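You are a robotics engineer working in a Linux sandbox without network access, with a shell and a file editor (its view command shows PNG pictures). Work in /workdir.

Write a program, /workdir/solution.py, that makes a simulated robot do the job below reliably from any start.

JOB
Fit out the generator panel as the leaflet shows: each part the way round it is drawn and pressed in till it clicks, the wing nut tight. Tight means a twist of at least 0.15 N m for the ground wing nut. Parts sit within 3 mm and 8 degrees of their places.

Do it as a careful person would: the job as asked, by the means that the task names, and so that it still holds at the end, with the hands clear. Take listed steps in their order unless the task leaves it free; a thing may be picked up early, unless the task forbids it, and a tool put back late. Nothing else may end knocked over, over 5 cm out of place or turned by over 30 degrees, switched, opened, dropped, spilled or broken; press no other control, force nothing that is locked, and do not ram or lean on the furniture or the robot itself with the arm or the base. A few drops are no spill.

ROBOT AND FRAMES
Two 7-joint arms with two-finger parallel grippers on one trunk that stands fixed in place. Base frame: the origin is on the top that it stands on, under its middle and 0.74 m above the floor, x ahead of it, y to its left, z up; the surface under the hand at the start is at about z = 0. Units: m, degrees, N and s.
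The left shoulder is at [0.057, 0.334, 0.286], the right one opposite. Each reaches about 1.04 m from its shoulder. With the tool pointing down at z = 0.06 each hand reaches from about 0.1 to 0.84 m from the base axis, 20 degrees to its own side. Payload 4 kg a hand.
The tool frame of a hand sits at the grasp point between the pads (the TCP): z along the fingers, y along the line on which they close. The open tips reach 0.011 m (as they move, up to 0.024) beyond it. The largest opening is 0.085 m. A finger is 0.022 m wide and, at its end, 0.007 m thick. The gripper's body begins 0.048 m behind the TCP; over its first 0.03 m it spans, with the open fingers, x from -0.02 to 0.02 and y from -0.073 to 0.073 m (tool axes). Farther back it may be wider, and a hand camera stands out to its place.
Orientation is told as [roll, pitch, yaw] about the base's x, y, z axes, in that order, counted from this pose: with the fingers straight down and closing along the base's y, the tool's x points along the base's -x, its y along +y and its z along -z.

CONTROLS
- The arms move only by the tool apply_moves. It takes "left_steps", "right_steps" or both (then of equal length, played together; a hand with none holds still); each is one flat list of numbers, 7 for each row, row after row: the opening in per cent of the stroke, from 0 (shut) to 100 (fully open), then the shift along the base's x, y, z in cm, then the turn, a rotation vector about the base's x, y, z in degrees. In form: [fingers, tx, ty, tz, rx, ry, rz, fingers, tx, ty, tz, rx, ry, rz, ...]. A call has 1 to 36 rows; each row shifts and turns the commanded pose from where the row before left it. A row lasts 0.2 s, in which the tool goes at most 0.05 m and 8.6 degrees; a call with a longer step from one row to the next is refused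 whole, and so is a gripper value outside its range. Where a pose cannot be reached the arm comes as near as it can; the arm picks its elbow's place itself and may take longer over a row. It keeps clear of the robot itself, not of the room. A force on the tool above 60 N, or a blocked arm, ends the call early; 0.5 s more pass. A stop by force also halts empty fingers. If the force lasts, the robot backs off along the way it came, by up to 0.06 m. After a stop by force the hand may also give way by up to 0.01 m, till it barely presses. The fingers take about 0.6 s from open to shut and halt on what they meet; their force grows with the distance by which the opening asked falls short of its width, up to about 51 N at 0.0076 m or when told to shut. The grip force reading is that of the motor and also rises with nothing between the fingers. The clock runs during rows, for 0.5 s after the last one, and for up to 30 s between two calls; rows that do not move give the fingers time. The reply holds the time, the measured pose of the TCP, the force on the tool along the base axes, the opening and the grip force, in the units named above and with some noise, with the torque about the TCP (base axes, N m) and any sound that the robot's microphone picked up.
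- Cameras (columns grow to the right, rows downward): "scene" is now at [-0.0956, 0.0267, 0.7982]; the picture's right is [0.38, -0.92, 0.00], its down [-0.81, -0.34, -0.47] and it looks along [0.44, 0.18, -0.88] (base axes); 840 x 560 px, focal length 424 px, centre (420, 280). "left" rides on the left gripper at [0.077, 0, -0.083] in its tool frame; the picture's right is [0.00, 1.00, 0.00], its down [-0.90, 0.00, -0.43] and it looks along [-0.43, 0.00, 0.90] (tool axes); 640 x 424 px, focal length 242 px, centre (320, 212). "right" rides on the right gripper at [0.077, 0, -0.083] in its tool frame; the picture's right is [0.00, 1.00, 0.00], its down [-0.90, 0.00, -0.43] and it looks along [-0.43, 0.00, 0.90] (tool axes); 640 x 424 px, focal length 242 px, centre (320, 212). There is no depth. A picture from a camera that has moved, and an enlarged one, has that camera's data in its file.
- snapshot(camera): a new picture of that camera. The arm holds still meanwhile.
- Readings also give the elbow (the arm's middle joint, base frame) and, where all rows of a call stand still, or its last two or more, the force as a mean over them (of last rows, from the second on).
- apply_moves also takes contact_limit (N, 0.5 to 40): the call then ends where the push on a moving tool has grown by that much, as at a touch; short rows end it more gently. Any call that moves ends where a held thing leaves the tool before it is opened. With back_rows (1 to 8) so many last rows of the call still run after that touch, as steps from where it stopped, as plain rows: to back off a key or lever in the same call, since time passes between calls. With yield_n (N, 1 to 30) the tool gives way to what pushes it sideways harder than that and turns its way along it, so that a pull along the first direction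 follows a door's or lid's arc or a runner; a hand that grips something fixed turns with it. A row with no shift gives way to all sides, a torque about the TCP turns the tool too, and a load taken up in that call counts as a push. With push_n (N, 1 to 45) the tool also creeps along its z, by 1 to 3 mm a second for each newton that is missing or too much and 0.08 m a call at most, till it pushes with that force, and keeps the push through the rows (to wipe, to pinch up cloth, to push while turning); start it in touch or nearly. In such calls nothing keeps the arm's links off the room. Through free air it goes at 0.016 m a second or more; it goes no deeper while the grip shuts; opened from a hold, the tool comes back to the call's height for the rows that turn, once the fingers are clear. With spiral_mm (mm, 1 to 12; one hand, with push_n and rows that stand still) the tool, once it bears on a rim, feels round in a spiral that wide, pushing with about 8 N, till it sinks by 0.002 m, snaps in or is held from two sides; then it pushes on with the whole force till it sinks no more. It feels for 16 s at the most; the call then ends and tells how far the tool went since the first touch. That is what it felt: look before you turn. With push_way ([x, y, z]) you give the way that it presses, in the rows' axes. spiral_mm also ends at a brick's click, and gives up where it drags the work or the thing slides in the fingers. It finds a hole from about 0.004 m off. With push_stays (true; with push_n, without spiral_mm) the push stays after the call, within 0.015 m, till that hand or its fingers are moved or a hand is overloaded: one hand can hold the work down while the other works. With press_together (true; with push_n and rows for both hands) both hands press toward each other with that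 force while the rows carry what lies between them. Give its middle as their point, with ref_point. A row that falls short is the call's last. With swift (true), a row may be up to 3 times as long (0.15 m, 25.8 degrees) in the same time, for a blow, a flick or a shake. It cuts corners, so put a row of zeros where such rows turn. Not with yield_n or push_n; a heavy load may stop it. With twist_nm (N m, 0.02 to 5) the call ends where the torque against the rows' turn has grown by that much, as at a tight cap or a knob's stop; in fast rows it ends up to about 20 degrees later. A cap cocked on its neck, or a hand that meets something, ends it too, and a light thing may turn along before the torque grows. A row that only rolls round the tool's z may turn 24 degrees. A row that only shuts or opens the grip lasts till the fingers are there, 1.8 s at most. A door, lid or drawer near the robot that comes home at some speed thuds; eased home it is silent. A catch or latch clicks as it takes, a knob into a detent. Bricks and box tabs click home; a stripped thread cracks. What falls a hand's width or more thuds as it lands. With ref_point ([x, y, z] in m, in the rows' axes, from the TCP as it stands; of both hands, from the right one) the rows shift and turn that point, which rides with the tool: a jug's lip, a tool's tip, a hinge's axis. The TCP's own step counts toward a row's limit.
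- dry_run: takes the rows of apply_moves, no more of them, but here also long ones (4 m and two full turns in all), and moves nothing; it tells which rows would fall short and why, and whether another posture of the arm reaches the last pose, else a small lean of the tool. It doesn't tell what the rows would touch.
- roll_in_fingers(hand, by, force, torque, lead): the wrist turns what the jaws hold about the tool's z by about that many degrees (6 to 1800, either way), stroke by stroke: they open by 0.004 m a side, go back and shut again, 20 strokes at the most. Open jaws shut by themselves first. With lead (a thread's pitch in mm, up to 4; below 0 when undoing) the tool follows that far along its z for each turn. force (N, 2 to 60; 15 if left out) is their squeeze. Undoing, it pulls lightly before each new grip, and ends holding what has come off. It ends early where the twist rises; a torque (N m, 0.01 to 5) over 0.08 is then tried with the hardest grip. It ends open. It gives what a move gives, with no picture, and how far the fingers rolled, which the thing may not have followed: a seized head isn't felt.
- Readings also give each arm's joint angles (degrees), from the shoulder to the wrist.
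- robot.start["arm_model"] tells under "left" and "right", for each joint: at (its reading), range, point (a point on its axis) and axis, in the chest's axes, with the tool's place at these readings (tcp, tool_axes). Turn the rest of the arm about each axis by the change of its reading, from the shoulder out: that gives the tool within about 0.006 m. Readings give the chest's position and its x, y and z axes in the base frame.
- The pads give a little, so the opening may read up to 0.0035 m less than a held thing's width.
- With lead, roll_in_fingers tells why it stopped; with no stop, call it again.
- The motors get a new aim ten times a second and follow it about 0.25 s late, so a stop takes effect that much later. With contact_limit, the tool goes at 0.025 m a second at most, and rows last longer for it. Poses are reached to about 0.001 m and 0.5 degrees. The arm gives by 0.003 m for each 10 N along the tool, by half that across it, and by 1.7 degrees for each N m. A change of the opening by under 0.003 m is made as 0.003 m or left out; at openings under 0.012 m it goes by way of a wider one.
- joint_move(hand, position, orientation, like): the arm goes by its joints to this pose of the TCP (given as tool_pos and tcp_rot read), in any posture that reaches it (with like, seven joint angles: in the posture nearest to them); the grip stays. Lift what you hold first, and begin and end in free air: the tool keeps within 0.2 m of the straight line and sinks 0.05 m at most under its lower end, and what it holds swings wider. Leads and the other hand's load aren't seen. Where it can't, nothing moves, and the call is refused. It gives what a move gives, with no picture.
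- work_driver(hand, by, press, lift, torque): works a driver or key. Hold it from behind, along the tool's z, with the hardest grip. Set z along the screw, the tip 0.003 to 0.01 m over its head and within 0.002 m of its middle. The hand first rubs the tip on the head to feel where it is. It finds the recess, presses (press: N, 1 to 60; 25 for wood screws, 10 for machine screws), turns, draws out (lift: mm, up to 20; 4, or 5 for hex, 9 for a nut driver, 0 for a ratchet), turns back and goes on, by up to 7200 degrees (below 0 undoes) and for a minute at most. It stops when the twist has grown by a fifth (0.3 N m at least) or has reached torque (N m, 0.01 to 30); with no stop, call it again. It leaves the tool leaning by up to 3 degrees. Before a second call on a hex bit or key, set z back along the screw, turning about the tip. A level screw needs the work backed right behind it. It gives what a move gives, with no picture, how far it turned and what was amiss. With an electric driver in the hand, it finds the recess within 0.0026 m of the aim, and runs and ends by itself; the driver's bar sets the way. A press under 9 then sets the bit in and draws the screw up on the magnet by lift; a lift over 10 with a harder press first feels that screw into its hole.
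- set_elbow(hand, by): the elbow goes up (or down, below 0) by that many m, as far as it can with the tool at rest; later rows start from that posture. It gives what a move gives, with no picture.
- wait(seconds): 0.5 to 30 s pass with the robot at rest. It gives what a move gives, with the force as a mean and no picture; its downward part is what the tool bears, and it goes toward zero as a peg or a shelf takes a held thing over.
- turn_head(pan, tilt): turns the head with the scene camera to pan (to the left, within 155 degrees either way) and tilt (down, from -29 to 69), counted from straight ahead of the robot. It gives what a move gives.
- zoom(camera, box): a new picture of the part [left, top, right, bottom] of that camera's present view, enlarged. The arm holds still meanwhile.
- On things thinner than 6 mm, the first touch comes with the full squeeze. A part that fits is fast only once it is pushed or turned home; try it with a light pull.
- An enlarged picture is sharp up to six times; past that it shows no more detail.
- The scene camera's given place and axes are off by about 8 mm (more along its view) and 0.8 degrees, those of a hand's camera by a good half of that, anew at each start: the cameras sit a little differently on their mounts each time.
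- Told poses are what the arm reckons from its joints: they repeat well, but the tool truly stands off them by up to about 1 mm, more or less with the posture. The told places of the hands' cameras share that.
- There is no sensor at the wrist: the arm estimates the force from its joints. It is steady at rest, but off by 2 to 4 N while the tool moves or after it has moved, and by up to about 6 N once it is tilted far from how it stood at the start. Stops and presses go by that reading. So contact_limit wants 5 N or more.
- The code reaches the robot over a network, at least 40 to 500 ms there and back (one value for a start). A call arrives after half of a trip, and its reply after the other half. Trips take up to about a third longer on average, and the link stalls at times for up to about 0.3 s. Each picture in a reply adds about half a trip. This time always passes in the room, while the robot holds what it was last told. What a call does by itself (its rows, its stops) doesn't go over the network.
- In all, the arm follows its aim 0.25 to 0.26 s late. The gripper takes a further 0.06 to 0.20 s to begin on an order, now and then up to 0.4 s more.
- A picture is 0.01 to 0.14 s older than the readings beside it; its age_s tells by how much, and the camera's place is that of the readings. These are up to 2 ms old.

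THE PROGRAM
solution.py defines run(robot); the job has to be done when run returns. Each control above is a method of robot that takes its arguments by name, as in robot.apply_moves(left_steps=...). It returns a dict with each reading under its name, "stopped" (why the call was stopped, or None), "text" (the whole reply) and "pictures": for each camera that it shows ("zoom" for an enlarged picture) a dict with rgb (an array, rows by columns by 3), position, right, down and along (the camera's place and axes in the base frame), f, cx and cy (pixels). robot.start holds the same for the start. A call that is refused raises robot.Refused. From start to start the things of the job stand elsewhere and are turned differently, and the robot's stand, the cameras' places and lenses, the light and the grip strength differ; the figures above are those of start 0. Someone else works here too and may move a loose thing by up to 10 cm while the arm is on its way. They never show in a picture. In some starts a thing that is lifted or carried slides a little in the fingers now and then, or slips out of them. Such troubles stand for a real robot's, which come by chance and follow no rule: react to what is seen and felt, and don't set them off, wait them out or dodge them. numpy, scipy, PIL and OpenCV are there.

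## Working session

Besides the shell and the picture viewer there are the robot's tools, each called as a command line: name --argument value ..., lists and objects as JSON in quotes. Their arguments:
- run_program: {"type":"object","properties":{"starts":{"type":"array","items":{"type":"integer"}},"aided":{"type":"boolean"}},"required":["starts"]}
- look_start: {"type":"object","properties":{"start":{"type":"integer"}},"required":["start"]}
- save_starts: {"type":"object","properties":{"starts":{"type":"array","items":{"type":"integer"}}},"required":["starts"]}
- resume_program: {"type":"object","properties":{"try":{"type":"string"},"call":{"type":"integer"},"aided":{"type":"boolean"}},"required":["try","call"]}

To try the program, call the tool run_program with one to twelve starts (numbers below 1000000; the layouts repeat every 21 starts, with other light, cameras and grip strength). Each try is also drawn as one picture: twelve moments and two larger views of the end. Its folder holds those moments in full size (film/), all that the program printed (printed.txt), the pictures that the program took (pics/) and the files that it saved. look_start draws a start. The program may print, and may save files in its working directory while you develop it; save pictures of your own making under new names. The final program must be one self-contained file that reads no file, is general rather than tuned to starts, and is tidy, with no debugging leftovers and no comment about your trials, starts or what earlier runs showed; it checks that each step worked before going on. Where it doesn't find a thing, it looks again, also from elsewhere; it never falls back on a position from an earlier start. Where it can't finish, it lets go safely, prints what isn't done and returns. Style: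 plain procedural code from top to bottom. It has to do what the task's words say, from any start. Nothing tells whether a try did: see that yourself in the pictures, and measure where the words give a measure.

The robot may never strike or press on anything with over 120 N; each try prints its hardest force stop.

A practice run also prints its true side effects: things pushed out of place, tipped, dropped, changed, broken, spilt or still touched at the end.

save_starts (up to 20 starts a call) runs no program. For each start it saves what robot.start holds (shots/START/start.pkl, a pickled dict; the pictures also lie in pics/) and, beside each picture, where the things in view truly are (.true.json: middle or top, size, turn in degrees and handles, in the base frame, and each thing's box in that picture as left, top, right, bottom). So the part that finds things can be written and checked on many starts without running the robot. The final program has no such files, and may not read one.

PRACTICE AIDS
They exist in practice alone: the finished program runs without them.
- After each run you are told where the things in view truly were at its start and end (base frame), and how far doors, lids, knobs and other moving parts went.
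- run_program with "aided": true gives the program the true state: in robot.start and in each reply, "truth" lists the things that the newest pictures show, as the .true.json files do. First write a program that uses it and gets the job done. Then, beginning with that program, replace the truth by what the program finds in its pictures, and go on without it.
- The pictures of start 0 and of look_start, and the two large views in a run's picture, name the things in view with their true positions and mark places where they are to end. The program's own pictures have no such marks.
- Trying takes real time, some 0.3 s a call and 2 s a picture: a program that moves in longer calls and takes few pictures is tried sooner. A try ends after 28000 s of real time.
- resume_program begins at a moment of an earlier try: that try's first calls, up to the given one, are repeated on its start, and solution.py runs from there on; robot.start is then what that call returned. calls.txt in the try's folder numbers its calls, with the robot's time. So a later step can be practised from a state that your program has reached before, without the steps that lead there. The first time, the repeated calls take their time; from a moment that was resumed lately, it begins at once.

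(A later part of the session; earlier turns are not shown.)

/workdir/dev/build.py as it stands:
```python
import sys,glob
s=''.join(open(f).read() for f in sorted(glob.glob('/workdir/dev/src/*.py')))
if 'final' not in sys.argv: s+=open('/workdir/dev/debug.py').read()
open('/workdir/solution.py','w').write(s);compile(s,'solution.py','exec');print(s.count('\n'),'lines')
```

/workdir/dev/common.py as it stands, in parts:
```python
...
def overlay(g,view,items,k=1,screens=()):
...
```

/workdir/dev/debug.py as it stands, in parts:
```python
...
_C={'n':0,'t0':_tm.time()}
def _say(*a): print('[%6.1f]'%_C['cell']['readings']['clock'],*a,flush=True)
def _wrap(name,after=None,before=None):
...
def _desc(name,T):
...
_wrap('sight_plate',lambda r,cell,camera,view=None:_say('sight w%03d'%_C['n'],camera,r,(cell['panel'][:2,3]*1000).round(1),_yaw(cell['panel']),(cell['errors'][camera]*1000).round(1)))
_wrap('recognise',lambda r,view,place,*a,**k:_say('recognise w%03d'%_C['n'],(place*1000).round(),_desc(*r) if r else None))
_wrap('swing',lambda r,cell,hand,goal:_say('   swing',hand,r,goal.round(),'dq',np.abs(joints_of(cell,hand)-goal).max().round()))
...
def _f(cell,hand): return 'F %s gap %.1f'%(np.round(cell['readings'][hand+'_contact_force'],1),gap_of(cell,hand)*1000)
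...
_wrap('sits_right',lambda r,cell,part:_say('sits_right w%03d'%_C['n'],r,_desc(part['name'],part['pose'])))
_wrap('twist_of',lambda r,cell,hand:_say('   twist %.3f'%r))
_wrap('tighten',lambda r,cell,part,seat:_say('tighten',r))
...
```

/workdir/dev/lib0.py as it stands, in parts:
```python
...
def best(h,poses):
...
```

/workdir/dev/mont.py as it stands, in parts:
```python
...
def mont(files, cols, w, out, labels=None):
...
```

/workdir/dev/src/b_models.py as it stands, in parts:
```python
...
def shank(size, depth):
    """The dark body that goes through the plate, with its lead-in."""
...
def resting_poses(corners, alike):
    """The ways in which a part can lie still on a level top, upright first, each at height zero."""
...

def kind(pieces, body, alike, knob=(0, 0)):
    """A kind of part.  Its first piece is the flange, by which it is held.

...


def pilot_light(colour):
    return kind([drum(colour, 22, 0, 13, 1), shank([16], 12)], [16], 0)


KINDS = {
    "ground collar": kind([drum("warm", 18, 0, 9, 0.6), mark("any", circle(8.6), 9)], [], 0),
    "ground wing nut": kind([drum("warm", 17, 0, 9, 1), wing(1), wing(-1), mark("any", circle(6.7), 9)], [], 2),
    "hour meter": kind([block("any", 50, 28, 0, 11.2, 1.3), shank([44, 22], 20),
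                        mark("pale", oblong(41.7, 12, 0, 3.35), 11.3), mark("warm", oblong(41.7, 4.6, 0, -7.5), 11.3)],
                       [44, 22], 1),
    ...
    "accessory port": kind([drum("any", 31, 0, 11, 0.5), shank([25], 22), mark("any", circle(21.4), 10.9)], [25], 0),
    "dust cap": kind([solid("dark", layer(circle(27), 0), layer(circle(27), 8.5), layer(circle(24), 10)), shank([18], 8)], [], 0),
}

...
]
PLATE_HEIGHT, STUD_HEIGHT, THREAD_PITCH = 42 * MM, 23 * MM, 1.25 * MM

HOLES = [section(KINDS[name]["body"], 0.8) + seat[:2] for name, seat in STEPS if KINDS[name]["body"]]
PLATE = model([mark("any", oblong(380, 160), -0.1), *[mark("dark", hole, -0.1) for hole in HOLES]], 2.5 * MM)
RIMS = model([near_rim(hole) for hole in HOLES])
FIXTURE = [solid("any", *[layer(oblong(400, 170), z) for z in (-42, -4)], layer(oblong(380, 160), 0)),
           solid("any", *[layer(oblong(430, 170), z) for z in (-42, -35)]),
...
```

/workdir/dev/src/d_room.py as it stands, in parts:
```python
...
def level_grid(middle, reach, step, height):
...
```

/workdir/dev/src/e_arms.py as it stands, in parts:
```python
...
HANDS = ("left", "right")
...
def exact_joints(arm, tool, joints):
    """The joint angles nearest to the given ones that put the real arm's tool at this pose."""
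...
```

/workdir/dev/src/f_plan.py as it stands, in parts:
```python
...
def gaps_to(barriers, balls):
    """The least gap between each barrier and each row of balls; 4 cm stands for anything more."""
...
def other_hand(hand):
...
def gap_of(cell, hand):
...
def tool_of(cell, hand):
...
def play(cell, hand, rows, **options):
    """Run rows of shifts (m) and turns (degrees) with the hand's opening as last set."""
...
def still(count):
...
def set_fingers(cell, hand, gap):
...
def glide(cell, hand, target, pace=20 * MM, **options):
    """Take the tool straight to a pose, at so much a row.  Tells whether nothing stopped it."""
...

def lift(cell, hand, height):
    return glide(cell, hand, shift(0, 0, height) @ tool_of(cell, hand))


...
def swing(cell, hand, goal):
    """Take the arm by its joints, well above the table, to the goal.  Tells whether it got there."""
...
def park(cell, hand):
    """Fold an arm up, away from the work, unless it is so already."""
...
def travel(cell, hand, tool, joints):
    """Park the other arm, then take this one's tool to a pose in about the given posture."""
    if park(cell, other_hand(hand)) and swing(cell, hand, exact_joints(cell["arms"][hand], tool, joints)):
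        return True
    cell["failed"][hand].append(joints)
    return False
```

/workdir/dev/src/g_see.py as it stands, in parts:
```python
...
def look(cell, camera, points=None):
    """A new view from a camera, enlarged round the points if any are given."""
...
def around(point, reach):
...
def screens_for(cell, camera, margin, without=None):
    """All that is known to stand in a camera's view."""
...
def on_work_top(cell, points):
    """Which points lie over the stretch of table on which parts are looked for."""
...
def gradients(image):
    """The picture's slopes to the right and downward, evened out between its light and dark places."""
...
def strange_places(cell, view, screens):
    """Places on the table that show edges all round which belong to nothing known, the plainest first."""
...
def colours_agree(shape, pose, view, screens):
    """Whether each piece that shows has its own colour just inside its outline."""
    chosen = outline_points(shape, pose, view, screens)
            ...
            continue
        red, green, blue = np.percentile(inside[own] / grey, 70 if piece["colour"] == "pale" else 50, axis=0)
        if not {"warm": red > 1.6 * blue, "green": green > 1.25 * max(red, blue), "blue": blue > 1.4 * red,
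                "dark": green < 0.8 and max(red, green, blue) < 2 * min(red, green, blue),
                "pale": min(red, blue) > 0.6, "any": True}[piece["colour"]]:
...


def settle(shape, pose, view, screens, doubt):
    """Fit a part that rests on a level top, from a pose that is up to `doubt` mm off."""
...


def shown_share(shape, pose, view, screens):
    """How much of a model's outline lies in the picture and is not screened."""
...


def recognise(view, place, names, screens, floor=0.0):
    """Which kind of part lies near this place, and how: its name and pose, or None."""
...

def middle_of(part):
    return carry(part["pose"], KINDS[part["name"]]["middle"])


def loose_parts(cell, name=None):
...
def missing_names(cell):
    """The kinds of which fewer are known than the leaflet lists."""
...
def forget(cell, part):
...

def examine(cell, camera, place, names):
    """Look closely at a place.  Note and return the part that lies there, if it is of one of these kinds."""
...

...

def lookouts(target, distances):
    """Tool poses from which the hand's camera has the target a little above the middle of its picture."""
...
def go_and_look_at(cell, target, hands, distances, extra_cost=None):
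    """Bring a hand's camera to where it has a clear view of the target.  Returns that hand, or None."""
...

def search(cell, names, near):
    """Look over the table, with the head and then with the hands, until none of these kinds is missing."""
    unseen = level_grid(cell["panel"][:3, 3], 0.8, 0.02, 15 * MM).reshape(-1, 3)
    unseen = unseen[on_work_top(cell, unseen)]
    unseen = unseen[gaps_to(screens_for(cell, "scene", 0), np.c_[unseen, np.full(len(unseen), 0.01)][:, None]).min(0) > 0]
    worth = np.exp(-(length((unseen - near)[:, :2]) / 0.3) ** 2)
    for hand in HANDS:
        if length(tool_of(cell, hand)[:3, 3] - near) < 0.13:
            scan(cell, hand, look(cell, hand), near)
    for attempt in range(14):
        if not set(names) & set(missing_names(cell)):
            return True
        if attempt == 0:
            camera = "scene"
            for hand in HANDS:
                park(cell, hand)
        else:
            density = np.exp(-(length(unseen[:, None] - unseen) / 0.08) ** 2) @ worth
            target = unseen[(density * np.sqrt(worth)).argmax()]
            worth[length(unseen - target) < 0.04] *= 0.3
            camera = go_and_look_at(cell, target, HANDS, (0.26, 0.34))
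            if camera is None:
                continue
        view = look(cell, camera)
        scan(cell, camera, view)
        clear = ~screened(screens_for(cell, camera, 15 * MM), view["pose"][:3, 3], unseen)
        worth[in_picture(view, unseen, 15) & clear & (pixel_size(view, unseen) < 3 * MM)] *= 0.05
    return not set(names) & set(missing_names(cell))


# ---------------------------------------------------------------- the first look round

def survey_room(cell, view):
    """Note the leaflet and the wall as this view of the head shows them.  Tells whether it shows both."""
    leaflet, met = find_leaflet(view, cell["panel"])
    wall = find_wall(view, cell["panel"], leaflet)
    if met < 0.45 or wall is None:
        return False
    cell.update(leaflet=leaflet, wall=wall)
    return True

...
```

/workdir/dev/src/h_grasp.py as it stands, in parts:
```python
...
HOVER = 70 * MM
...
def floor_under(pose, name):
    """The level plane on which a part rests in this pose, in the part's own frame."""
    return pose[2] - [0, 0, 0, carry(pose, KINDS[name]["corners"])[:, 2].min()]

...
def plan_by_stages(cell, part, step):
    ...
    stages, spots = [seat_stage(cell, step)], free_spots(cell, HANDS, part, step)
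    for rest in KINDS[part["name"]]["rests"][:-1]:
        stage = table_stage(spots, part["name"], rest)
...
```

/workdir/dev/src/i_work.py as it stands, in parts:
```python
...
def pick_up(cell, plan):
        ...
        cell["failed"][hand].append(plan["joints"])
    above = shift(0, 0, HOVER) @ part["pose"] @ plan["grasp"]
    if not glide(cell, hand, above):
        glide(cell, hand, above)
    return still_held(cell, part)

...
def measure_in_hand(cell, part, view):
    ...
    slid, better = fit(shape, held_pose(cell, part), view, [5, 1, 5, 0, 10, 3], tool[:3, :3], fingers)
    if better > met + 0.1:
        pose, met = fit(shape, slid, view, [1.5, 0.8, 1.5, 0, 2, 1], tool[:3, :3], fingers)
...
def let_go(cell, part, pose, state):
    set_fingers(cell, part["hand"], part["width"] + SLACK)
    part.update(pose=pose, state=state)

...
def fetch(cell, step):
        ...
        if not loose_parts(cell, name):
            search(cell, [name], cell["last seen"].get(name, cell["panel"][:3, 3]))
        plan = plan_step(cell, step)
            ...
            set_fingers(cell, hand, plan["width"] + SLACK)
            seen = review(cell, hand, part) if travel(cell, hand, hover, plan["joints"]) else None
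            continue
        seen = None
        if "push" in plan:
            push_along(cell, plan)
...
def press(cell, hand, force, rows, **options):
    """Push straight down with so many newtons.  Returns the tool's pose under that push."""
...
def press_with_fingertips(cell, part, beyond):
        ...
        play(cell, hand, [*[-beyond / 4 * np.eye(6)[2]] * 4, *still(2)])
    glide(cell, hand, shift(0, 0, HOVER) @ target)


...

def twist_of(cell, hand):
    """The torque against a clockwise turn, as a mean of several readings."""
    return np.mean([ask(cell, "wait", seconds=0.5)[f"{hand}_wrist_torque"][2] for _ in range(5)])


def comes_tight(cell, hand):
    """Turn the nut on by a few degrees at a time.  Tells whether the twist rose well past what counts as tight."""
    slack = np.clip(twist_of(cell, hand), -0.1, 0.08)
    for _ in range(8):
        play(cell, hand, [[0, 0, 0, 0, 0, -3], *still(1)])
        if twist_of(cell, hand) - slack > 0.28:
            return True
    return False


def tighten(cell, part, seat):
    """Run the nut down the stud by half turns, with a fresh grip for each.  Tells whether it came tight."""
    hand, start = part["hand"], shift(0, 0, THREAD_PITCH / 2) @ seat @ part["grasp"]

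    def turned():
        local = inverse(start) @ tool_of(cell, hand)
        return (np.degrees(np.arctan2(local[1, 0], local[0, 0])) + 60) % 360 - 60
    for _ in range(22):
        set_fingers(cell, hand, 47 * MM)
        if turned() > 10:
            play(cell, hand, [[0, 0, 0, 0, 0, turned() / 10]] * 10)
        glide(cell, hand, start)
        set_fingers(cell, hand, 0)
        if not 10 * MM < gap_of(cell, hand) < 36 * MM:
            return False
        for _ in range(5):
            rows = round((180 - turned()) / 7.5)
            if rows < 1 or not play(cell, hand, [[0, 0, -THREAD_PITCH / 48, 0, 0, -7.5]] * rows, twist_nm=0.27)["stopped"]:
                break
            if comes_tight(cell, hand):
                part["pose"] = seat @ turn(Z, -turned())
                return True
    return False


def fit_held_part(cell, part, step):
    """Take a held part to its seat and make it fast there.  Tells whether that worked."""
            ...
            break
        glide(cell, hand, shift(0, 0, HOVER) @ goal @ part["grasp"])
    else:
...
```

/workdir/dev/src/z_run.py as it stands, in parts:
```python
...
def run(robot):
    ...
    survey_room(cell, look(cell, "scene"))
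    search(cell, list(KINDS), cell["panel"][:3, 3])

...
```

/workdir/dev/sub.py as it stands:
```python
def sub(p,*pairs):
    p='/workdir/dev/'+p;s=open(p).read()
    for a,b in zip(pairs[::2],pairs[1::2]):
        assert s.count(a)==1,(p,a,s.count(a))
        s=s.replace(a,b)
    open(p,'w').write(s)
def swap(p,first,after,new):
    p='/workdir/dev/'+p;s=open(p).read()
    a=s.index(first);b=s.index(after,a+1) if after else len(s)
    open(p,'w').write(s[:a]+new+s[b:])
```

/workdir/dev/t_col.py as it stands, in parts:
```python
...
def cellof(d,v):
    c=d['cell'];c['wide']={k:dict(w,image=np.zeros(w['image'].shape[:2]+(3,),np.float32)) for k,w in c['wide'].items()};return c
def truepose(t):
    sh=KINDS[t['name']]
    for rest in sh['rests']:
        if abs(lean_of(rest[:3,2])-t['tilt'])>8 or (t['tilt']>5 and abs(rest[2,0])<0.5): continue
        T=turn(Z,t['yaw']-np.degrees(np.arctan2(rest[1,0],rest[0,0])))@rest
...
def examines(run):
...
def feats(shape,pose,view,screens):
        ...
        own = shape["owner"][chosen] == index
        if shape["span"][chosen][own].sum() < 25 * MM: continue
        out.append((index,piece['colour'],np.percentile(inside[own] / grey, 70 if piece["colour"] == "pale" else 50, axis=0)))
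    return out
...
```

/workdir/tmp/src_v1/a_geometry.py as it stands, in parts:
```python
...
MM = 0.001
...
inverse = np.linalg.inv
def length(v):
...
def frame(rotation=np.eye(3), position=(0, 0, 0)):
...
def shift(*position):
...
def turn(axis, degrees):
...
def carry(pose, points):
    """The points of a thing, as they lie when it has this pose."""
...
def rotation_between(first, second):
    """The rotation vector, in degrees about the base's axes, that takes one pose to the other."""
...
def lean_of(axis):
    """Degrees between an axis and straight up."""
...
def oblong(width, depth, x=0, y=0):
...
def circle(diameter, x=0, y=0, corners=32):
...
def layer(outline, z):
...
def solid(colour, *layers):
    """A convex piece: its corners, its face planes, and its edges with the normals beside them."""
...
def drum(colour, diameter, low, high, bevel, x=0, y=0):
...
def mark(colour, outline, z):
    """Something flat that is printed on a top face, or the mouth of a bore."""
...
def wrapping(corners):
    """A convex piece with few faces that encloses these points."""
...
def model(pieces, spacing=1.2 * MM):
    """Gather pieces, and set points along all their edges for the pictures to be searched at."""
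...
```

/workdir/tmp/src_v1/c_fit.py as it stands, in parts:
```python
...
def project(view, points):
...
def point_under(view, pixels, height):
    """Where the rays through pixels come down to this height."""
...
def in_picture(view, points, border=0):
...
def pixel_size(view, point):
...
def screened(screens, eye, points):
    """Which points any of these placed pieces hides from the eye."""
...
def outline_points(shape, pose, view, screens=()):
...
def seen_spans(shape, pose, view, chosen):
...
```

```bash
cd /workdir/dev; cp -r src ../tmp/src_v2; python3 - <<'E'
from sub import *
# ---- models
swap('src/b_models.py','def kind(pieces','def pilot_light','''def leaning_poses(flange, alike):
    """Ways in which a fallen part may hang in a hole or lean on something, with its flange just over height zero."""
    bearings = range(0, 360 // alike, 30) if alike else [0]
    poses = [np.eye(4), *[turn(turn(Z, bearing)[:3, 0], lean) for lean in (15, 30, 45, 60) for bearing in bearings]]
    return [shift(0, 0, 3 * MM - carry(pose, flange)[:, 2].min()) @ pose for pose in poses]


def kind(pieces, body, alike, knob=(0, 0), reversible=False):
    """A kind of part.  Its first piece is the flange, by which it is held.

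    body is the size of what goes through the plate, alike how often it looks the same in a full turn
    (0: always), knob the size of a control on it that the fingers must not press."""
    shape = model(pieces)
    flange, rests = pieces[0]["corners"], resting_poses(shape["corners"], alike)
    return dict(shape, body=body, alike=alike, knob=np.array(knob) * MM, rests=rests[:-1] if reversible else rests,
                leans=leaning_poses(flange, alike), hull=wrapping(shape["corners"]), width=np.ptp(flange, axis=0)[:2],
                height=flange[:, 2].max(), depth=-shape["corners"][:, 2].min())


''')
sub('src/b_models.py','mark("any", circle(8.6), 9)], [], 0),','mark("any", circle(8.6), 9)], [], 0, reversible=True),',
    'layer(oblong(380, 160), 0)),','layer(oblong(380, 160), -1)),',
    '''    "dust cap": kind([solid("dark", layer(circle(27), 0), layer(circle(27), 8.5), layer(circle(24), 10)), shank([18], 8)], [], 0),''',
    '''    "dust cap": kind([solid("dark", layer(circle(27), 0), layer(circle(27), 8.5), layer(circle(24), 10)), shank([18], 8)],
                     [], 0),''')
# ---- seeing
sub('src/g_see.py','"""Whether each piece that shows has its own colour just inside its outline."""','"""Whether each solid piece that shows has its own colour just inside its outline, where glare doesn\'t hide it."""',
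'''        if shape["span"][chosen][own].sum() < 25 * MM:''','''        if piece["planes"] is None or shape["span"][chosen][own].sum() < 25 * MM:''',
'''70 if piece["colour"] == "pale" else 50, axis=0)''','''{"pale": 70, "dark": 25}.get(piece["colour"], 50), axis=0)''',
'''red > 1.6 * blue, "green": green > 1.25 * max(red, blue), "blue": blue > 1.4 * red,''','''red > 1.4 * blue, "green": green > 1.2 * max(red, blue), "blue": blue > 1.25 * red,''',
'''"dark": green < 0.8 and''','''"dark": green < 0.85 and''')
sub('src/g_see.py','''def shown_share(''','''def fit_freely(shape, pose, view, screens):
    """Fit a part that may lean and whose height isn't known, so that its distance has to follow from its size."""
    axes = Rotation.align_vectors([pose[:3, 3] - view["pose"][:3, 3]], [Z])[0].as_matrix()
    pose = fit(shape, pose, view, [2, 2, 10, 8, 8, 6], axes, screens)[0]
    return fit(shape, pose, view, [1, 1, 4, 3, 3, 3], axes, screens)


def shown_share(''')
swap('src/g_see.py','def recognise(','def middle_of','''def rough_poses(view, place, lies):
    """Slide and spin parts, each in a given way to lie, round a place.  Returns the names and poses that match best."""
    scale = min(pixel_size(view, place) / MM, 1)
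    right, down = gradients(cv2.resize(view["image"], None, fx=scale, fy=scale, interpolation=cv2.INTER_AREA))
    total, reach = (right ** 2 + down ** 2).sum(2) + 1e-6, 30
    maps = []
    for angle in np.arange(12) * np.pi / 12:
        power = ((right * np.float32(np.cos(angle)) + down * np.float32(np.sin(angle))) ** 2).sum(2)
        clear = cv2.dilate(power / (power + 3) * (power / total) ** 6, np.ones((3, 3)))
        maps.append(np.pad(cv2.GaussianBlur(clear, (0, 0), 0.8) - 0.45, reach))
    windows = np.lib.stride_tricks.sliding_window_view(np.array(maps), (2 * reach + 1,) * 2, axis=(1, 2))
    guesses = []
    for name, lie in lies:
        shape, matches = KINDS[name], []
        alike = shape["alike"] if lean_of(lie[:3, 2]) % 179 < 1 else 1
        for yaw in np.arange(0, 360 / alike, 10) if alike else [0]:
            pose = turn(Z, yaw) @ lie
            pose[:2, 3] += (place - carry(pose, shape["middle"]))[:2]
            chosen = outline_points(shape, pose, view)[::2]
            points = carry(pose, shape["points"][chosen])
            pixels = project(view, points)
            along = project(view, points + 0.1 * MM * shape["along"][chosen] @ pose[:3, :3].T) - pixels
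            bins = np.round(np.arctan2(along[:, 0], -along[:, 1]) * 12 / np.pi).astype(int) % 12
            columns, rows = (pixels * scale).astype(int).T
            match = np.tensordot(np.float32(seen_spans(shape, pose, view, chosen)), windows[bins, rows, columns], 1)
            offset = (np.array(np.unravel_index(match.argmax(), match.shape))[::-1] - reach) / scale
            middle = carry(pose, shape["middle"])
            moved = point_under(view, project(view, middle) + offset, middle[2]) - middle
            matches.append((match.max(), name, shift(*moved) @ pose))
        guesses += sorted(matches, key=lambda guess: -guess[0])[:2]
    return [guess[1:] for guess in sorted(guesses, key=lambda guess: -guess[0])[:14]]


def recognise(view, place, names, screens, floor=None, earlier=None):
    """The part of one of these kinds that lies near a place, or None.

    It rests on the table, unless a floor is given: then it may lie or lean any way at about that height.
    Less proof is asked for where it bears out an earlier sight of a part."""
    if floor is None:
        lies = [(name, rest) for name in names for rest in KINDS[name]["rests"]]
    else:
        lies = [(name, shift(0, 0, floor) @ lie) for name in names for lie in KINDS[name]["rests"] + KINDS[name]["leans"]]
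    found = []
    for name, pose in rough_poses(view, place, lies) + ([(earlier["name"], earlier["pose"])] if earlier else []):
        shape = KINDS[name]
        pose, met = settle(shape, pose, view, screens, 1.5) if floor is None else fit_freely(shape, pose, view, screens)
        shown = seen_spans(shape, pose, view, outline_points(shape, pose, view, screens)).sum()
        part = dict(name=name, pose=pose, state="loose", floor=floor, met=met, worth=shown * (met - 0.45))
        if earlier and length(middle_of(part) - middle_of(earlier)) < 8 * MM:
            proved = met > 0.47 and shown_share(shape, pose, view, screens) > 0.45
        else:
            proved = met > 0.58 and shown_share(shape, pose, view, screens) > 0.6 \\
                and (floor is not None or colours_agree(shape, pose, view, screens))
        if proved:
            found.append(part)
    return max(found, key=lambda part: part["worth"], default=None)


''')
swap('src/g_see.py','def examine(','def lookouts','''def note(cell, part):
    """Add a part that was just seen to the known ones, in place of any that it can't be there along with."""
    def distance(other):
        return length((middle_of(other) - middle_of(part))[:2])
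    for other in loose_parts(cell):
        if distance(other) < 0.015:
            forget(cell, other)
    if part["name"] not in missing_names(cell):
        forget(cell, min(loose_parts(cell, part["name"]), key=distance))
    cell["parts"].append(part)


def examine(cell, camera, place, names, floor=None, earlier=None):
    """Look closely at a place.  Returns the part that lies there, if it is of one of these kinds."""
    def distance(part):
        return length((middle_of(part) - place)[:2])
    known = [part for part in loose_parts(cell) if distance(part) < 0.04 and part["name"] in names]
    screens = screens_for(cell, camera, 1 * MM, min(known, key=distance, default=None))
    return recognise(look(cell, camera, around(place, 0.06)), place, names, screens, floor, earlier)


def scan(cell, camera, view, near=None):
    """Examine whatever this view shows on the table that is not accounted for.  Returns the places left unexplained."""
    tried, unexplained = [], []
    for _ in range(24):
        margin = (7 if camera == "scene" else 5) * MM
        places = [place for place in strange_places(cell, view, screens_for(cell, camera, margin))
                  if all(length(place - other) > 0.03 for other in tried)
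                  and (near is None or length((place - near)[:2]) < 0.16)]
        names = sorted({*missing_names(cell), *[part["name"] for part in loose_parts(cell)]})
        if not places or not names or (near is None and not missing_names(cell)):
            break
        tried.append(places[0])
        part = examine(cell, camera, places[0], names)
        if part:
            note(cell, part)
        else:
            unexplained.append(places[0])
    return unexplained


def hunt(cell, camera, name, places):
    """Look at these places in turn, on the table or the plate, for a part that may lie any way there."""
    found = []
    for place in places:
        part = examine(cell, camera, place, [name], PLATE_HEIGHT if place[2] > PLATE_HEIGHT else 0.0)
        if part:
            found.append(part)
            if part["met"] > 0.74:
                break
    if found:
        note(cell, max(found, key=lambda part: part["worth"]))


def review(cell, hand, earlier):
    """Look again, from close by, at a part and at what lies round it.  Returns the part as now seen, or None."""
    place = middle_of(earlier)
    view = look(cell, hand)
    for other in loose_parts(cell):
        shape, screens = KINDS[other["name"]], screens_for(cell, hand, 1 * MM, other)
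        if 0 < length(middle_of(other) - place) < 0.12 and shown_share(shape, other["pose"], view, screens) > 0.8:
            pose, met = settle(shape, other["pose"], view, screens, 3)
            if met > 0.6:
                other["pose"] = pose
    forget(cell, earlier)
    part = examine(cell, hand, place, [earlier["name"]], earlier["floor"], earlier)
    if part:
        note(cell, part)
    scan(cell, hand, view, place)
    return part


''')
swap('src/g_see.py','def search(','# ---------------------------------------------------------------- the first look','''def search(cell, names, near):
    """Look over the table, with the head and then with the hands, until none of these kinds is missing.

    A single part is also hunted for round where it was last seen; on the plate too, if it may have fallen there."""
    def missing():
        return set(names) & set(missing_names(cell))
    unseen = level_grid(cell["panel"][:3, 3], 0.8, 0.02, 15 * MM).reshape(-1, 3)
    unseen = unseen[on_work_top(cell, unseen)]
    unseen = unseen[gaps_to(screens_for(cell, "scene", 0), np.c_[unseen, np.full(len(unseen), 0.01)][:, None]).min(0) > 0]
    plate = carry(cell["panel"], [[x * MM, y * MM, 10 * MM] for x in range(-175, 176, 50) for y in (-55, 0, 55)])
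    unseen = np.vstack([unseen, plate]) if near[2] > 35 * MM else unseen
    on_plate = unseen[:, 2] > PLATE_HEIGHT
    away = length((unseen - near)[:, :2])
    worth = np.where(on_plate, 8 * np.exp(-(away / 0.15) ** 2), np.exp(-(away / 0.3) ** 2))
    for hand in HANDS:
        if length(tool_of(cell, hand)[:3, 3] - near) < 0.13:
            scan(cell, hand, look(cell, hand), near)
    for attempt in range(14):
        if not missing():
            break
        if attempt == 0:
            camera = "scene"
            for hand in HANDS:
                park(cell, hand)
        else:
            density = np.exp(-(length(unseen[:, None] - unseen) / 0.08) ** 2) @ worth
            target = unseen[(density * np.sqrt(worth)).argmax()]
            worth[length(unseen - target) < 0.04] *= 0.3
            camera = go_and_look_at(cell, target, HANDS, (0.24, 0.34))
            if camera is None:
                continue
        view = look(cell, camera)
        unexplained = scan(cell, camera, view)
        clear = in_picture(view, unseen, 15) & (pixel_size(view, unseen) < np.where(on_plate, 1.7, 3) * MM)
        for among, margin in ((on_plate, 0), (~on_plate, 15 * MM)):
            clear[among] &= ~screened(screens_for(cell, camera, margin), view["pose"][:3, 3], unseen[among])
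        if camera == "scene":
            clear &= ~on_plate
        elif len(names) == 1 and missing():
            places = [place for place in [*unexplained, *unseen[clear & on_plate]] if length((place - near)[:2]) < 0.25]
            hunt(cell, camera, names[0], sorted(places, key=lambda place: length((place - near)[:2])))
        doubtful = on_plate | np.any([length(unseen - place) < 0.035 for place in unexplained], axis=0)
        worth[clear] *= np.where(doubtful, 0.4, 0.05)[clear]
    return not missing()


''')
# ---- planning
sub('src/h_grasp.py','''    """The level plane on which a part rests in this pose, in the part's own frame."""
    return pose[2] - [0, 0, 0, carry(pose, KINDS[name]["corners"])[:, 2].min()]''','''    """The level plane on which a part rests in this pose, in its own frame: the plate, if it hangs in a hole."""
    lowest = carry(pose, KINDS[name]["corners"])[:, 2].min()
    return pose[2] - [0, 0, 0, max(lowest, PLATE_HEIGHT) if pose[2, 3] > PLATE_HEIGHT - 3 * MM else lowest]''',
'''    for rest in KINDS[part["name"]]["rests"][:-1]:''','''    for rest in [rest for rest in KINDS[part["name"]]["rests"] if lean_of(rest[:3, 2]) < 150]:''')
sub('src/f_plan.py','''def lift(cell, hand, height):
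    return glide(cell, hand, shift(0, 0, height) @ tool_of(cell, hand))''','''def rise_to(cell, hand, target):
    """Take the tool up to a pose, also if something slips from the fingers on the way."""
    return glide(cell, hand, target) or glide(cell, hand, target)


def lift(cell, hand, height):
    return rise_to(cell, hand, shift(0, 0, height) @ tool_of(cell, hand))''')
# ---- work
sub('src/i_work.py','''    above = shift(0, 0, HOVER) @ part["pose"] @ plan["grasp"]
    if not glide(cell, hand, above):
        glide(cell, hand, above)
''','''    rise_to(cell, hand, shift(0, 0, HOVER) @ part["pose"] @ plan["grasp"])
''','''    if better > met + 0.1:''','''    if met < 0.68 and better > met + 0.12:''',
'part.update(pose=pose, state=state)','part.update(pose=pose, state=state, floor=None)',
'''cell["last seen"].get(name, cell["panel"][:3, 3]))''','''cell["last seen"].get(name, cell["panel"][:3, 3] * [1, 1, 0]))''',
'''if travel(cell, hand, hover, plan["joints"]) else None
''','''if travel(cell, hand, hover, plan["joints"]) else None
            if seen is None:
                cell["failed"][hand].append(plan["joints"])
''',
'''    glide(cell, hand, shift(0, 0, HOVER) @ target)
''','''    rise_to(cell, hand, shift(0, 0, HOVER) @ target)
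''',
'''        glide(cell, hand, shift(0, 0, HOVER) @ goal @ part["grasp"])''','''        rise_to(cell, hand, shift(0, 0, HOVER) @ goal @ part["grasp"])''')
sub('src/f_plan.py','''    if park(cell, other_hand(hand)) and swing(cell, hand, exact_joints(cell["arms"][hand], tool, joints)):
        return True
''','''    if park(cell, other_hand(hand)) and swing(cell, hand, exact_joints(cell["arms"][hand], tool, joints)):
        return True
''')
sub('src/i_work.py','''            seen = review(cell, hand, part) if travel(cell, hand, hover, plan["joints"]) else None
            if seen is None:
                cell["failed"][hand].append(plan["joints"])
''','''            if travel(cell, hand, hover, plan["joints"]):
                seen = review(cell, hand, part)
                if seen is None:
                    cell["failed"][hand].append(plan["joints"])
''')
swap('src/i_work.py','def twist_of','def fit_held_part','''def twist_of(cell, hand):
    """The torque against a clockwise turn."""
    return cell["readings"][f"{hand}_wrist_torque"][2]


def comes_tight(cell, hand, unloaded):
    """Turn the nut on by small steps.  Tells whether the twist stays well over what counts as tight.

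    The reading errs anew after each move, so it is taken as a mean over several steps."""
    twists = []
    while len(twists) < 4 or (len(twists) < 12 and 0.2 < np.mean(twists[-4:]) < FINGER_TIGHT):
        play(cell, hand, [[0, 0, 0, 0, 0, -2], *still(1)])
        twists.append(twist_of(cell, hand) - unloaded)
    return np.mean(twists[-4:]) >= FINGER_TIGHT


def tighten(cell, part, seat):
    """Run the nut down the stud by half turns, with a fresh grip for each.  Tells whether it came tight."""
    hand, start = part["hand"], shift(0, 0, THREAD_PITCH / 2) @ seat @ part["grasp"]
    unloaded = []

    def turned():
        local = inverse(start) @ tool_of(cell, hand)
        return (np.degrees(np.arctan2(local[1, 0], local[0, 0])) + 60) % 360 - 60
    for _ in range(22):
        set_fingers(cell, hand, 47 * MM)
        unloaded.append(twist_of(cell, hand))
        if turned() > 10:
            play(cell, hand, [[0, 0, 0, 0, 0, turned() / 10]] * 10)
        glide(cell, hand, start)
        unloaded.append(twist_of(cell, hand))
        set_fingers(cell, hand, 0)
        if not 10 * MM < gap_of(cell, hand) < 36 * MM:
            return False
        for _ in range(5):
            rows = round((180 - turned()) / 7.5)
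            if rows < 1 or not play(cell, hand, [[0, 0, -THREAD_PITCH / 48, 0, 0, -7.5]] * rows, twist_nm=0.4)["stopped"]:
                break
            if comes_tight(cell, hand, np.mean(unloaded)):
                part["pose"] = seat @ turn(Z, -turned())
                return True
    return False


''')
sub('src/b_models.py','''42 * MM, 23 * MM, 1.25 * MM
''','''42 * MM, 23 * MM, 1.25 * MM
FINGER_TIGHT = 0.45  # N m: the 0.15 that the job asks for, and room for the error of the arm's reading
''')
sub('src/z_run.py','search(cell, list(KINDS), cell["panel"][:3, 3])','search(cell, list(KINDS), cell["panel"][:3, 3] * [1, 1, 0])')
# ---- debug
sub('debug.py',"def _say(*a): print('[%6.1f]'%_C['cell']['readings']['clock'],*a,flush=True)","def _say(*a): print('[%6.1f]'%_C['cell']['readings']['clock'],*a,file=open('log.txt','a'),flush=True)",
"_desc(*r) if r else None))","'%s met %.2f floor %s'%(_desc(r['name'],r['pose']),r['met'],r['floor']) if r else None))",
"_wrap('twist_of',lambda r,cell,hand:_say('   twist %.3f'%r))","_wrap('comes_tight',lambda r,cell,hand,u:_say('   comes_tight',r,'unloaded %.2f last %.2f'%(u,twist_of(cell,hand)),_f(cell,hand)))")
E
python3 build.py; cat > t_rec3.py <<'E'
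# re-run recognition on all saved examine views
from t_col import *
import time
for run in sys.argv[1:]:
    for n,v,d,place,t,none in examines(run):
        cell=cellof(d,v);cam=d['camera']
        known=min([p for p in loose_parts(cell) if length((middle_of(p)-place)[:2])<0.04],key=lambda p:length(middle_of(p)-place),default=None)
        names=sorted({*missing_names(cell),*[p['name'] for p in loose_parts(cell)]})
        S=screens_for(cell,cam,MM,known)
        r=recognise(v,place,names,S)
        tr=[x for x in d['cell']['readings'].get('truth') or [] if x['name'] in KINDS]
        if r:
            x=min(tr,key=lambda x:length(x['centre']-middle_of(r)));T=truepose(x);al=KINDS[r['name']]['alike']
            dy=0 if T is None or (al==0 and x['tilt']<5) else length(rotation_between(T,r['pose']))
            if al>1 and T is not None: dy=min(length(rotation_between(T@turn(Z,360*k/al),r['pose'])) for k in range(al))
            ok=x['name']==r['name'] and length(x['centre']-middle_of(r))<0.009 and dy<5 and abs(lean_of(r['pose'][:3,2])-x['tilt'])<6
            print(run[-7:],n,cam,'OK' if ok else 'WRONG %s true %s d %.0f dy %.0f lean %.0f/%s'%(r['name'],x['name'],length(x['centre']-middle_of(r))*1000,dy,lean_of(r['pose'][:3,2]),x['tilt']),'%.2f'%r['met'])
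        elif t:
            T=truepose(t);sh=KINDS[t['name']]
            if T is None: continue
            T,met=settle(sh,T,v,S,3)
            print(run[-7:],n,cam,'MISS',t['name'],'met %.2f share %.2f col %s off %.0f'%(met,shown_share(sh,T,v,S),met>0 and colours_agree(sh,T,v,S),length((t['centre']-place)[:2])*1000),t['name'] in names)
        else: print(run[-7:],n,cam,'none')
E
export OMP_NUM_THREADS=1 OPENBLAS_NUM_THREADS=1
(python3 t_rec3.py 016_start{12,15,16,19,2,20} > ../tmp/ra.txt 2>&1 &  python3 t_rec3.py 016_start{3,4,5,6,8,9} > ../tmp/rb.txt 2>&1; wait); cat ../tmp/r[ab].txt | awk '{print $3,$4}' | sort | uniq -c; grep -h "WRONG\|Error" ../tmp/r[ab].txt; grep -h MISS ../tmp/r[ab].txt | awk '$(NF-5)>0.55'
```

```text
1943 lines
      7 left MISS
     61 left OK
     12 left WRONG
      3 left none
     11 right MISS
     60 right OK
     15 right WRONG
      4 right none
      2 scene MISS
    114 scene OK
     30 scene WRONG
      6 scene none
start12 12 scene WRONG reset breaker true reset breaker d 3 dy 159 lean 80/79 0.81
start12 13 scene WRONG engine switch true engine switch d 1 dy 159 lean 80/79 0.75
start12 14 scene WRONG reset breaker true reset breaker d 1 dy 159 lean 80/79 0.87
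start12 25 right WRONG engine switch true engine switch d 1 dy 159 lean 80/79 0.67
start15 15 scene WRONG reset breaker true reset breaker d 1 dy 159 lean 80/79 0.83
start15 18 scene WRONG reset breaker true reset breaker d 1 dy 159 lean 80/79 0.81
start15 22 right WRONG engine switch true engine switch d 2 dy 159 lean 80/79 0.67
start15 53 left WRONG engine switch true engine switch d 1 dy 159 lean 80/79 0.75
start16 14 scene WRONG reset breaker true reset breaker d 3 dy 159 lean 80/79 0.77
start16 15 scene WRONG reset breaker true reset breaker d 2 dy 159 lean 80/79 0.59
start16 17 scene WRONG engine switch true engine switch d 2 dy 159 lean 80/79 0.85
start16 34 left WRONG engine switch true engine switch d 1 dy 159 lean 80/79 0.78
start16 46 left WRONG engine switch true engine switch d 1 dy 159 lean 80/79 0.73
start16 49 left WRONG engine switch true engine switch d 1 dy 159 lean 80/79 0.69
start16 51 left WRONG engine switch true engine switch d 1 dy 159 lean 80/79 0.75
start19 13 scene WRONG reset breaker true reset breaker d 2 dy 159 lean 80/79 0.73
start19 14 scene WRONG reset breaker true reset breaker d 1 dy 159 lean 80/79 0.76
start19 15 scene WRONG engine switch true engine switch d 1 dy 159 lean 80/79 0.75
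_start2 16 scene WRONG engine switch true engine switch d 1 dy 159 lean 80/79 0.77
_start2 18 scene WRONG reset breaker true reset breaker d 1 dy 159 lean 80/79 0.85
_start2 20 scene WRONG reset breaker true reset breaker d 1 dy 159 lean 80/79 0.90
start20 15 scene WRONG reset breaker true reset breaker d 1 dy 159 lean 80/79 0.86
start20 16 scene WRONG engine switch true engine switch d 1 dy 159 lean 80/79 0.76
start20 18 scene WRONG reset breaker true reset breaker d 1 dy 159 lean 80/79 0.93
_start3 20 right WRONG reset breaker true reset breaker d 2 dy 159 lean 80/79 0.66
_start3 31 right WRONG reset breaker true reset breaker d 1 dy 159 lean 80/79 0.73
_start3 42 left WRONG engine switch true engine switch d 0 dy 159 lean 80/79 0.74
_start3 60 left WRONG engine switch true engine switch d 1 dy 159 lean 80/79 0.86
_start4 13 scene WRONG engine switch true engine switch d 1 dy 159 lean 80/79 0.88
_start4 19 scene WRONG reset breaker true reset breaker d 2 dy 159 lean 80/79 0.92
_start4 23 scene WRONG reset breaker true reset breaker d 2 dy 159 lean 80/79 0.86
_start4 44 right WRONG engine switch true engine switch d 0 dy 159 lean 80/79 0.86
_start5 11 scene WRONG reset breaker true reset breaker d 0 dy 159 lean 80/79 0.76
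_start5 12 scene WRONG engine switch true engine switch d 2 dy 159 lean 80/79 0.83
_start5 14 scene WRONG reset breaker true reset breaker d 1 dy 159 lean 80/79 0.72
_start5 54 left WRONG engine switch true engine switch d 1 dy 159 lean 80/79 0.82
_start5 77 left WRONG reset breaker true reset breaker d 1 dy 159 lean 80/79 0.67
_start5 80 left WRONG reset breaker true reset breaker d 1 dy 159 lean 80/79 0.84
_start5 84 right WRONG reset breaker true reset breaker d 1 dy 159 lean 80/79 0.65
_start5 86 right WRONG reset breaker true reset breaker d 1 dy 159 lean 80/79 0.72
_start5 88 right WRONG reset breaker true reset breaker d 1 dy 159 lean 80/79 0.62
_start5 91 right WRONG reset breaker true reset breaker d 2 dy 159 lean 80/79 0.70
_start6 11 scene WRONG engine switch true engine switch d 1 dy 159 lean 80/79 0.74
_start6 19 scene WRONG reset breaker true reset breaker d 2 dy 159 lean 80/79 0.77
_start6 27 right WRONG reset breaker true reset breaker d 1 dy 159 lean 80/79 0.83
_start6 36 scene WRONG engine switch true engine switch d 1 dy 159 lean 80/79 0.76
_start8 15 scene WRONG reset breaker true reset breaker d 2 dy 159 lean 80/79 0.87
_start8 16 scene WRONG reset breaker true reset breaker d 1 dy 159 lean 80/79 0.83
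_start8 19 scene WRONG engine switch true engine switch d 1 dy 159 lean 80/79 0.79
_start8 28 right WRONG engine switch true engine switch d 1 dy 159 lean 80/79 0.64
_start8 52 left WRONG engine switch true engine switch d 1 dy 159 lean 80/79 0.81
_start8 72 right WRONG reset breaker true reset breaker d 1 dy 159 lean 80/79 0.79
_start8 79 right WRONG reset breaker true reset breaker d 1 dy 159 lean 80/79 0.68
_start8 82 left WRONG reset breaker true reset breaker d 3 dy 159 lean 80/79 0.70
_start9 12 scene WRONG reset breaker true reset breaker d 1 dy 159 lean 80/79 0.70
_start9 28 right WRONG engine switch true engine switch d 1 dy 159 lean 80/79 0.69
_start9 31 right WRONG reset breaker true reset breaker d 1 dy 159 lean 80/79 0.86
start15 28 right MISS orange pilot light met 0.66 share 0.59 col True off 28 True
_start3 27 right MISS square outlet met 0.76 share 0.81 col True off 34 True
_start3 34 right MISS accessory port met 0.58 share 1.00 col True off 23 True
_start9 13 scene MISS engine switch met 0.32 share 1.00 col False off 6 True
```

```bash
cd /workdir/dev; export OMP_NUM_THREADS=1 OPENBLAS_NUM_THREADS=1; python3 - <<'E'
from sub import *
sub('t_col.py',"abs(rest[2,0])<0.5","rest[2,0]*SGN<0.5","def truepose(t):","def truepose(t,SGN=-1):")
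E
grep -h MISS ../tmp/r[ab].txt; python3 - <<'E'
import os;os.chdir('/workdir/dev')
from t_col import *
import time
ims=[]
for run,k in (('016_start9',13),('016_start3',34),('016_start3',27)):
  for n,v,d,place,t,none in examines(run):
    if n!=k: continue
    cell=cellof(d,v);S=screens_for(cell,d['camera'],MM);sh=KINDS[t['name']]
    for s in (1,-1):
        T,met=settle(sh,truepose(t,s),v,S,3);print(run,s,met,colours_agree(sh,T,v,S))
    r=recognise(v,place,[t['name']],S);print(r and (r['met'],middle_of(r)-t['centre']))
    t0=time.time();r=recognise(v,place,[t['name']],S,0.0);print(r and (r['met'],middle_of(r)-t['centre'],lean_of(r['pose'][:3,2])),time.time()-t0)
    ims.append(overlay(globals(),v,[(sh,T)],1))
mont(ims,3,500,'/workdir/tmp/m.png',['']*3)
E
```

```text
start15 21 right MISS hour meter met 0.74 share 0.41 col True off 13 True
start15 28 right MISS orange pilot light met 0.66 share 0.59 col True off 28 True
start15 77 left MISS square outlet met 0.91 share 0.44 col True off 33 True
start15 81 left MISS square outlet met 0.91 share 0.46 col True off 29 True
start15 95 left MISS square outlet met 0.90 share 0.43 col True off 33 True
start15 152 left MISS square outlet met 0.88 share 0.46 col True off 29 True
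start19 27 left MISS round outlet met 0.80 share 0.54 col True off 34 True
start20 39 left MISS square outlet met 0.91 share 0.14 col True off 30 True
_start3 26 right MISS engine switch met 0.30 share 0.23 col True off 29 True
_start3 27 right MISS square outlet met 0.76 share 0.81 col True off 34 True
_start3 34 right MISS accessory port met 0.58 share 1.00 col True off 23 True
_start5 21 scene MISS hour meter met 0.78 share 0.51 col True off 24 True
_start5 30 right MISS ground wing nut met 0.57 share 0.39 col True off 21 True
_start6 25 right MISS reset breaker met 0.19 share 0.54 col True off 24 True
_start6 46 right MISS engine switch met 0.14 share 0.53 col False off 28 True
_start8 23 right MISS orange pilot light met 0.64 share 0.44 col True off 14 True
_start8 24 right MISS engine switch met 0.23 share 0.15 col True off 34 True
_start9 13 scene MISS engine switch met 0.32 share 1.00 col False off 6 True
_start9 62 left MISS hour meter met 0.78 share 0.46 col True off 17 True
_start9 65 right MISS hour meter met 0.44 share 0.12 col True off 30 True
016_start9 1 0.8300743369693452 False
016_start9 -1 0.3218266310454227 False
None
(np.float64(0.834520670545347), array([-0.0019,  0.0003,  0.0016]), np.float64(80.19838935238587)) 2.8015003204345703
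016_start3 1 0.7895571971646476 True
016_start3 -1 0.7895571971646476 True
None
None 0.8972964286804199
016_start3 1 0.9488533541657986 True
016_start3 -1 0.9488533541657986 True
None
None 3.1025726795196533
```

View /workdir/tmp/m.png

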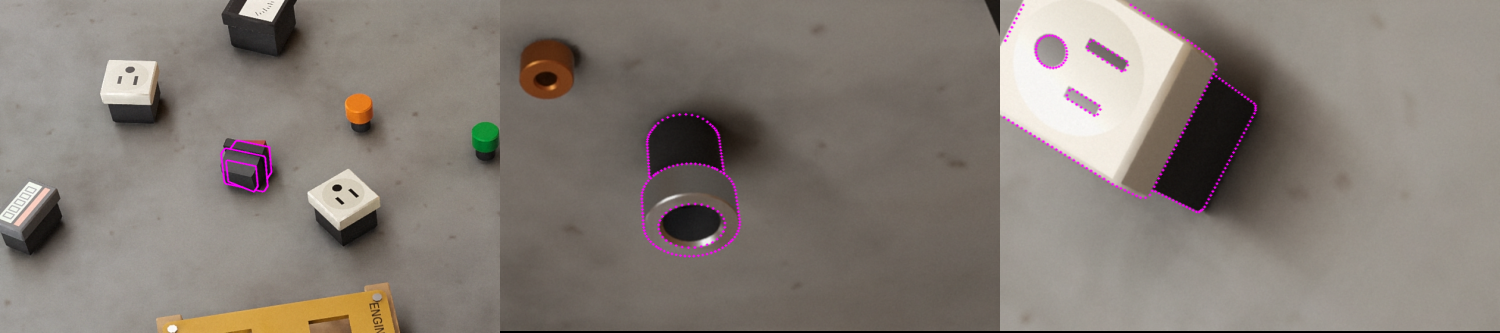

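```bash
cd /workdir/dev; export OMP_NUM_THREADS=1 OPENBLAS_NUM_THREADS=1; python3 - <<'E'
from sub import *
sub('t_col.py',"def truepose(t,SGN=-1):","def truepose(t,SGN=0):","rest[2,0]*SGN<0.5","(rest[2,0]*SGN<0.5 if SGN else rest[2,0]<0.5)")
swap('src/g_see.py','''        red, green, blue = np.percentile(inside''','def settle','''        red, green, blue = colours = (inside[own] / grey).T
        agreeing = {"warm": red > 1.5 * blue, "green": (green > 1.2 * red) & (green > 1.2 * blue), "blue": blue > 1.3 * red,
                    "dark": (green < 0.85) & (colours.max(0) < 2 * colours.min(0)), "pale": colours.min(0) > 0.6,
                    "any": True}[piece["colour"]]
        if np.mean(agreeing) < 0.25:
            return False
    return True


''')
E
python3 build.py;python3 - <<'E'
import os;os.chdir('/workdir/dev')
from t_col import *
for run,k in (('016_start9',13),('016_start3',34),('016_start3',27)):
  for n,v,d,place,t,none in examines(run):
    if n!=k: continue
    cell=cellof(d,v);S=screens_for(cell,d['camera'],MM);sh=KINDS[t['name']]
    T,met=settle(sh,truepose(t),v,S,3);print(run,met,colours_agree(sh,T,v,S),(project(v,carry(T,sh['middle']))-project(v,place))*pixel_size(v,place)*1000,pixel_size(v,place))
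    names=list(KINDS)
    for name,P in rough_poses(v,place,[(n,r) for n in names for r in KINDS[n]['rests']])[:5]: print('  ',name,((carry(P,KINDS[name]['middle'])-t['centre'])*1000).round(),lean_of(P[:3,2]).round())
E
```

```text
1944 lines
016_start9 0.8300743369693452 True [-4.354  -4.2025] 0.0004695264108168045
   engine switch [ 0.  0. -1.] 80.0
   engine switch [ 0.  0. -1.] 80.0
   engine switch [-1.  0. -1.] 80.0
   engine switch [ 0.  0. -1.] 80.0
   reset breaker [ 3.  1. -4.] 80.0
016_start3 0.7895571971646476 True [-18.3707  13.6042] 0.0002597600190220078
   accessory port [ 1.  2. -0.] 0.0
   accessory port [ 1.  1. -3.] 82.0
   dust cap [-16. -19.  -8.] 180.0
   accessory port [ 0. -2. -0.] 180.0
   dust cap [-15. -19.  -8.] 180.0
016_start3 0.9488533541657986 True [-35.4293 -18.3288] 0.00021063347056409577
   round outlet [ 3. -7.  7.] 83.0
   round outlet [ 0. -8.  7.] 83.0
   round outlet [ 0. -8.  7.] 83.0
   round outlet [ 3. -7.  7.] 83.0
   volt meter [ 6. -2.  6.] 82.0
```

```bash
cd /workdir/dev; export OMP_NUM_THREADS=1 OPENBLAS_NUM_THREADS=1; cat > t_port.py <<'E'
from t_col import *
views=[(run,n,v,d,t) for run in [os.path.basename(r) for r in sorted(glob.glob('/workdir/runs/016*'))] for n,v,d,place,t,none in examines(run) if t and t['name']=='accessory port']
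rng=np.random.default_rng(0)
def trial(sh,show=False):
    out=[];ims=[]
    for run,n,v,d,t in views:
        T=shift(*t['centre'][:2],0)@sh['rests'][0]
        ms=[settle(sh,shift(*rng.normal(size=2)*0.001,0)@T,v,[],2) for _ in range(3)]
        P,met=max(ms,key=lambda m:m[1]);out.append([met,min(m[1] for m in ms),d['camera']=='scene'])
        if show and d['camera']!='scene':
            k=2;im=overlay(globals(),v,[(sh,P)],k);c=(project(v,carry(P,sh['middle']))*k).astype(int);h=230
            ims.append(np.ascontiguousarray((255*(im[max(c[1]-h,0):c[1]+h,max(c[0]-h,0):c[0]+h]/255.)**0.7).astype(np.uint8)))
    if show: mont(ims[:8],4,380,'/workdir/tmp/m.png',['']*8)
    o=np.array(out);return [o[o[:,2]==k,:2].mean(0).round(2) for k in (0,1)],o[o[:,2]==0,0].round(2)
for D,H,bev,B,S in [(31,11,.5,21.4,25),(31,11,.5,18.8,25),(31,11,.5,22,25),(31,11,.1,21.4,25),(31,11,1,21.4,25),(31,10.5,.5,21.4,25),(31,11.5,.5,21.4,25),(31,11,.5,21.4,24.6)]:
    print(D,H,bev,B,S,*trial(kind([drum("any", D, 0, H, bev), shank([S], 33-H), mark("any", circle(B), H-.1)], [25], 0),(D,H,bev,B,S)==(31,11,.5,21.4,25)))
E
python3 t_port.py
```

```text
31 11 0.5 21.4 25 [array([0.66, 0.66]), array([0.75, 0.75])] [0.66 0.58 0.69 0.72]
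31 11 0.5 18.8 25 [array([0.53, 0.53]), array([0.7, 0.7])] [0.5  0.42 0.61 0.61]
31 11 0.5 22 25 [array([0.54, 0.54]), array([0.68, 0.68])] [0.56 0.48 0.55 0.57]
31 11 0.1 21.4 25 [array([0.63, 0.63]), array([0.74, 0.74])] [0.58 0.55 0.68 0.72]
31 11 1 21.4 25 [array([0.58, 0.58]), array([0.71, 0.71])] [0.53 0.47 0.67 0.65]
31 10.5 0.5 21.4 25 [array([0.6, 0.6]), array([0.73, 0.73])] [0.56 0.48 0.67 0.69]
31 11.5 0.5 21.4 25 [array([0.65, 0.65]), array([0.75, 0.75])] [0.61 0.55 0.69 0.74]
31 11 0.5 21.4 24.6 [array([0.65, 0.65]), array([0.73, 0.73])] [0.65 0.58 0.65 0.7 ]
```

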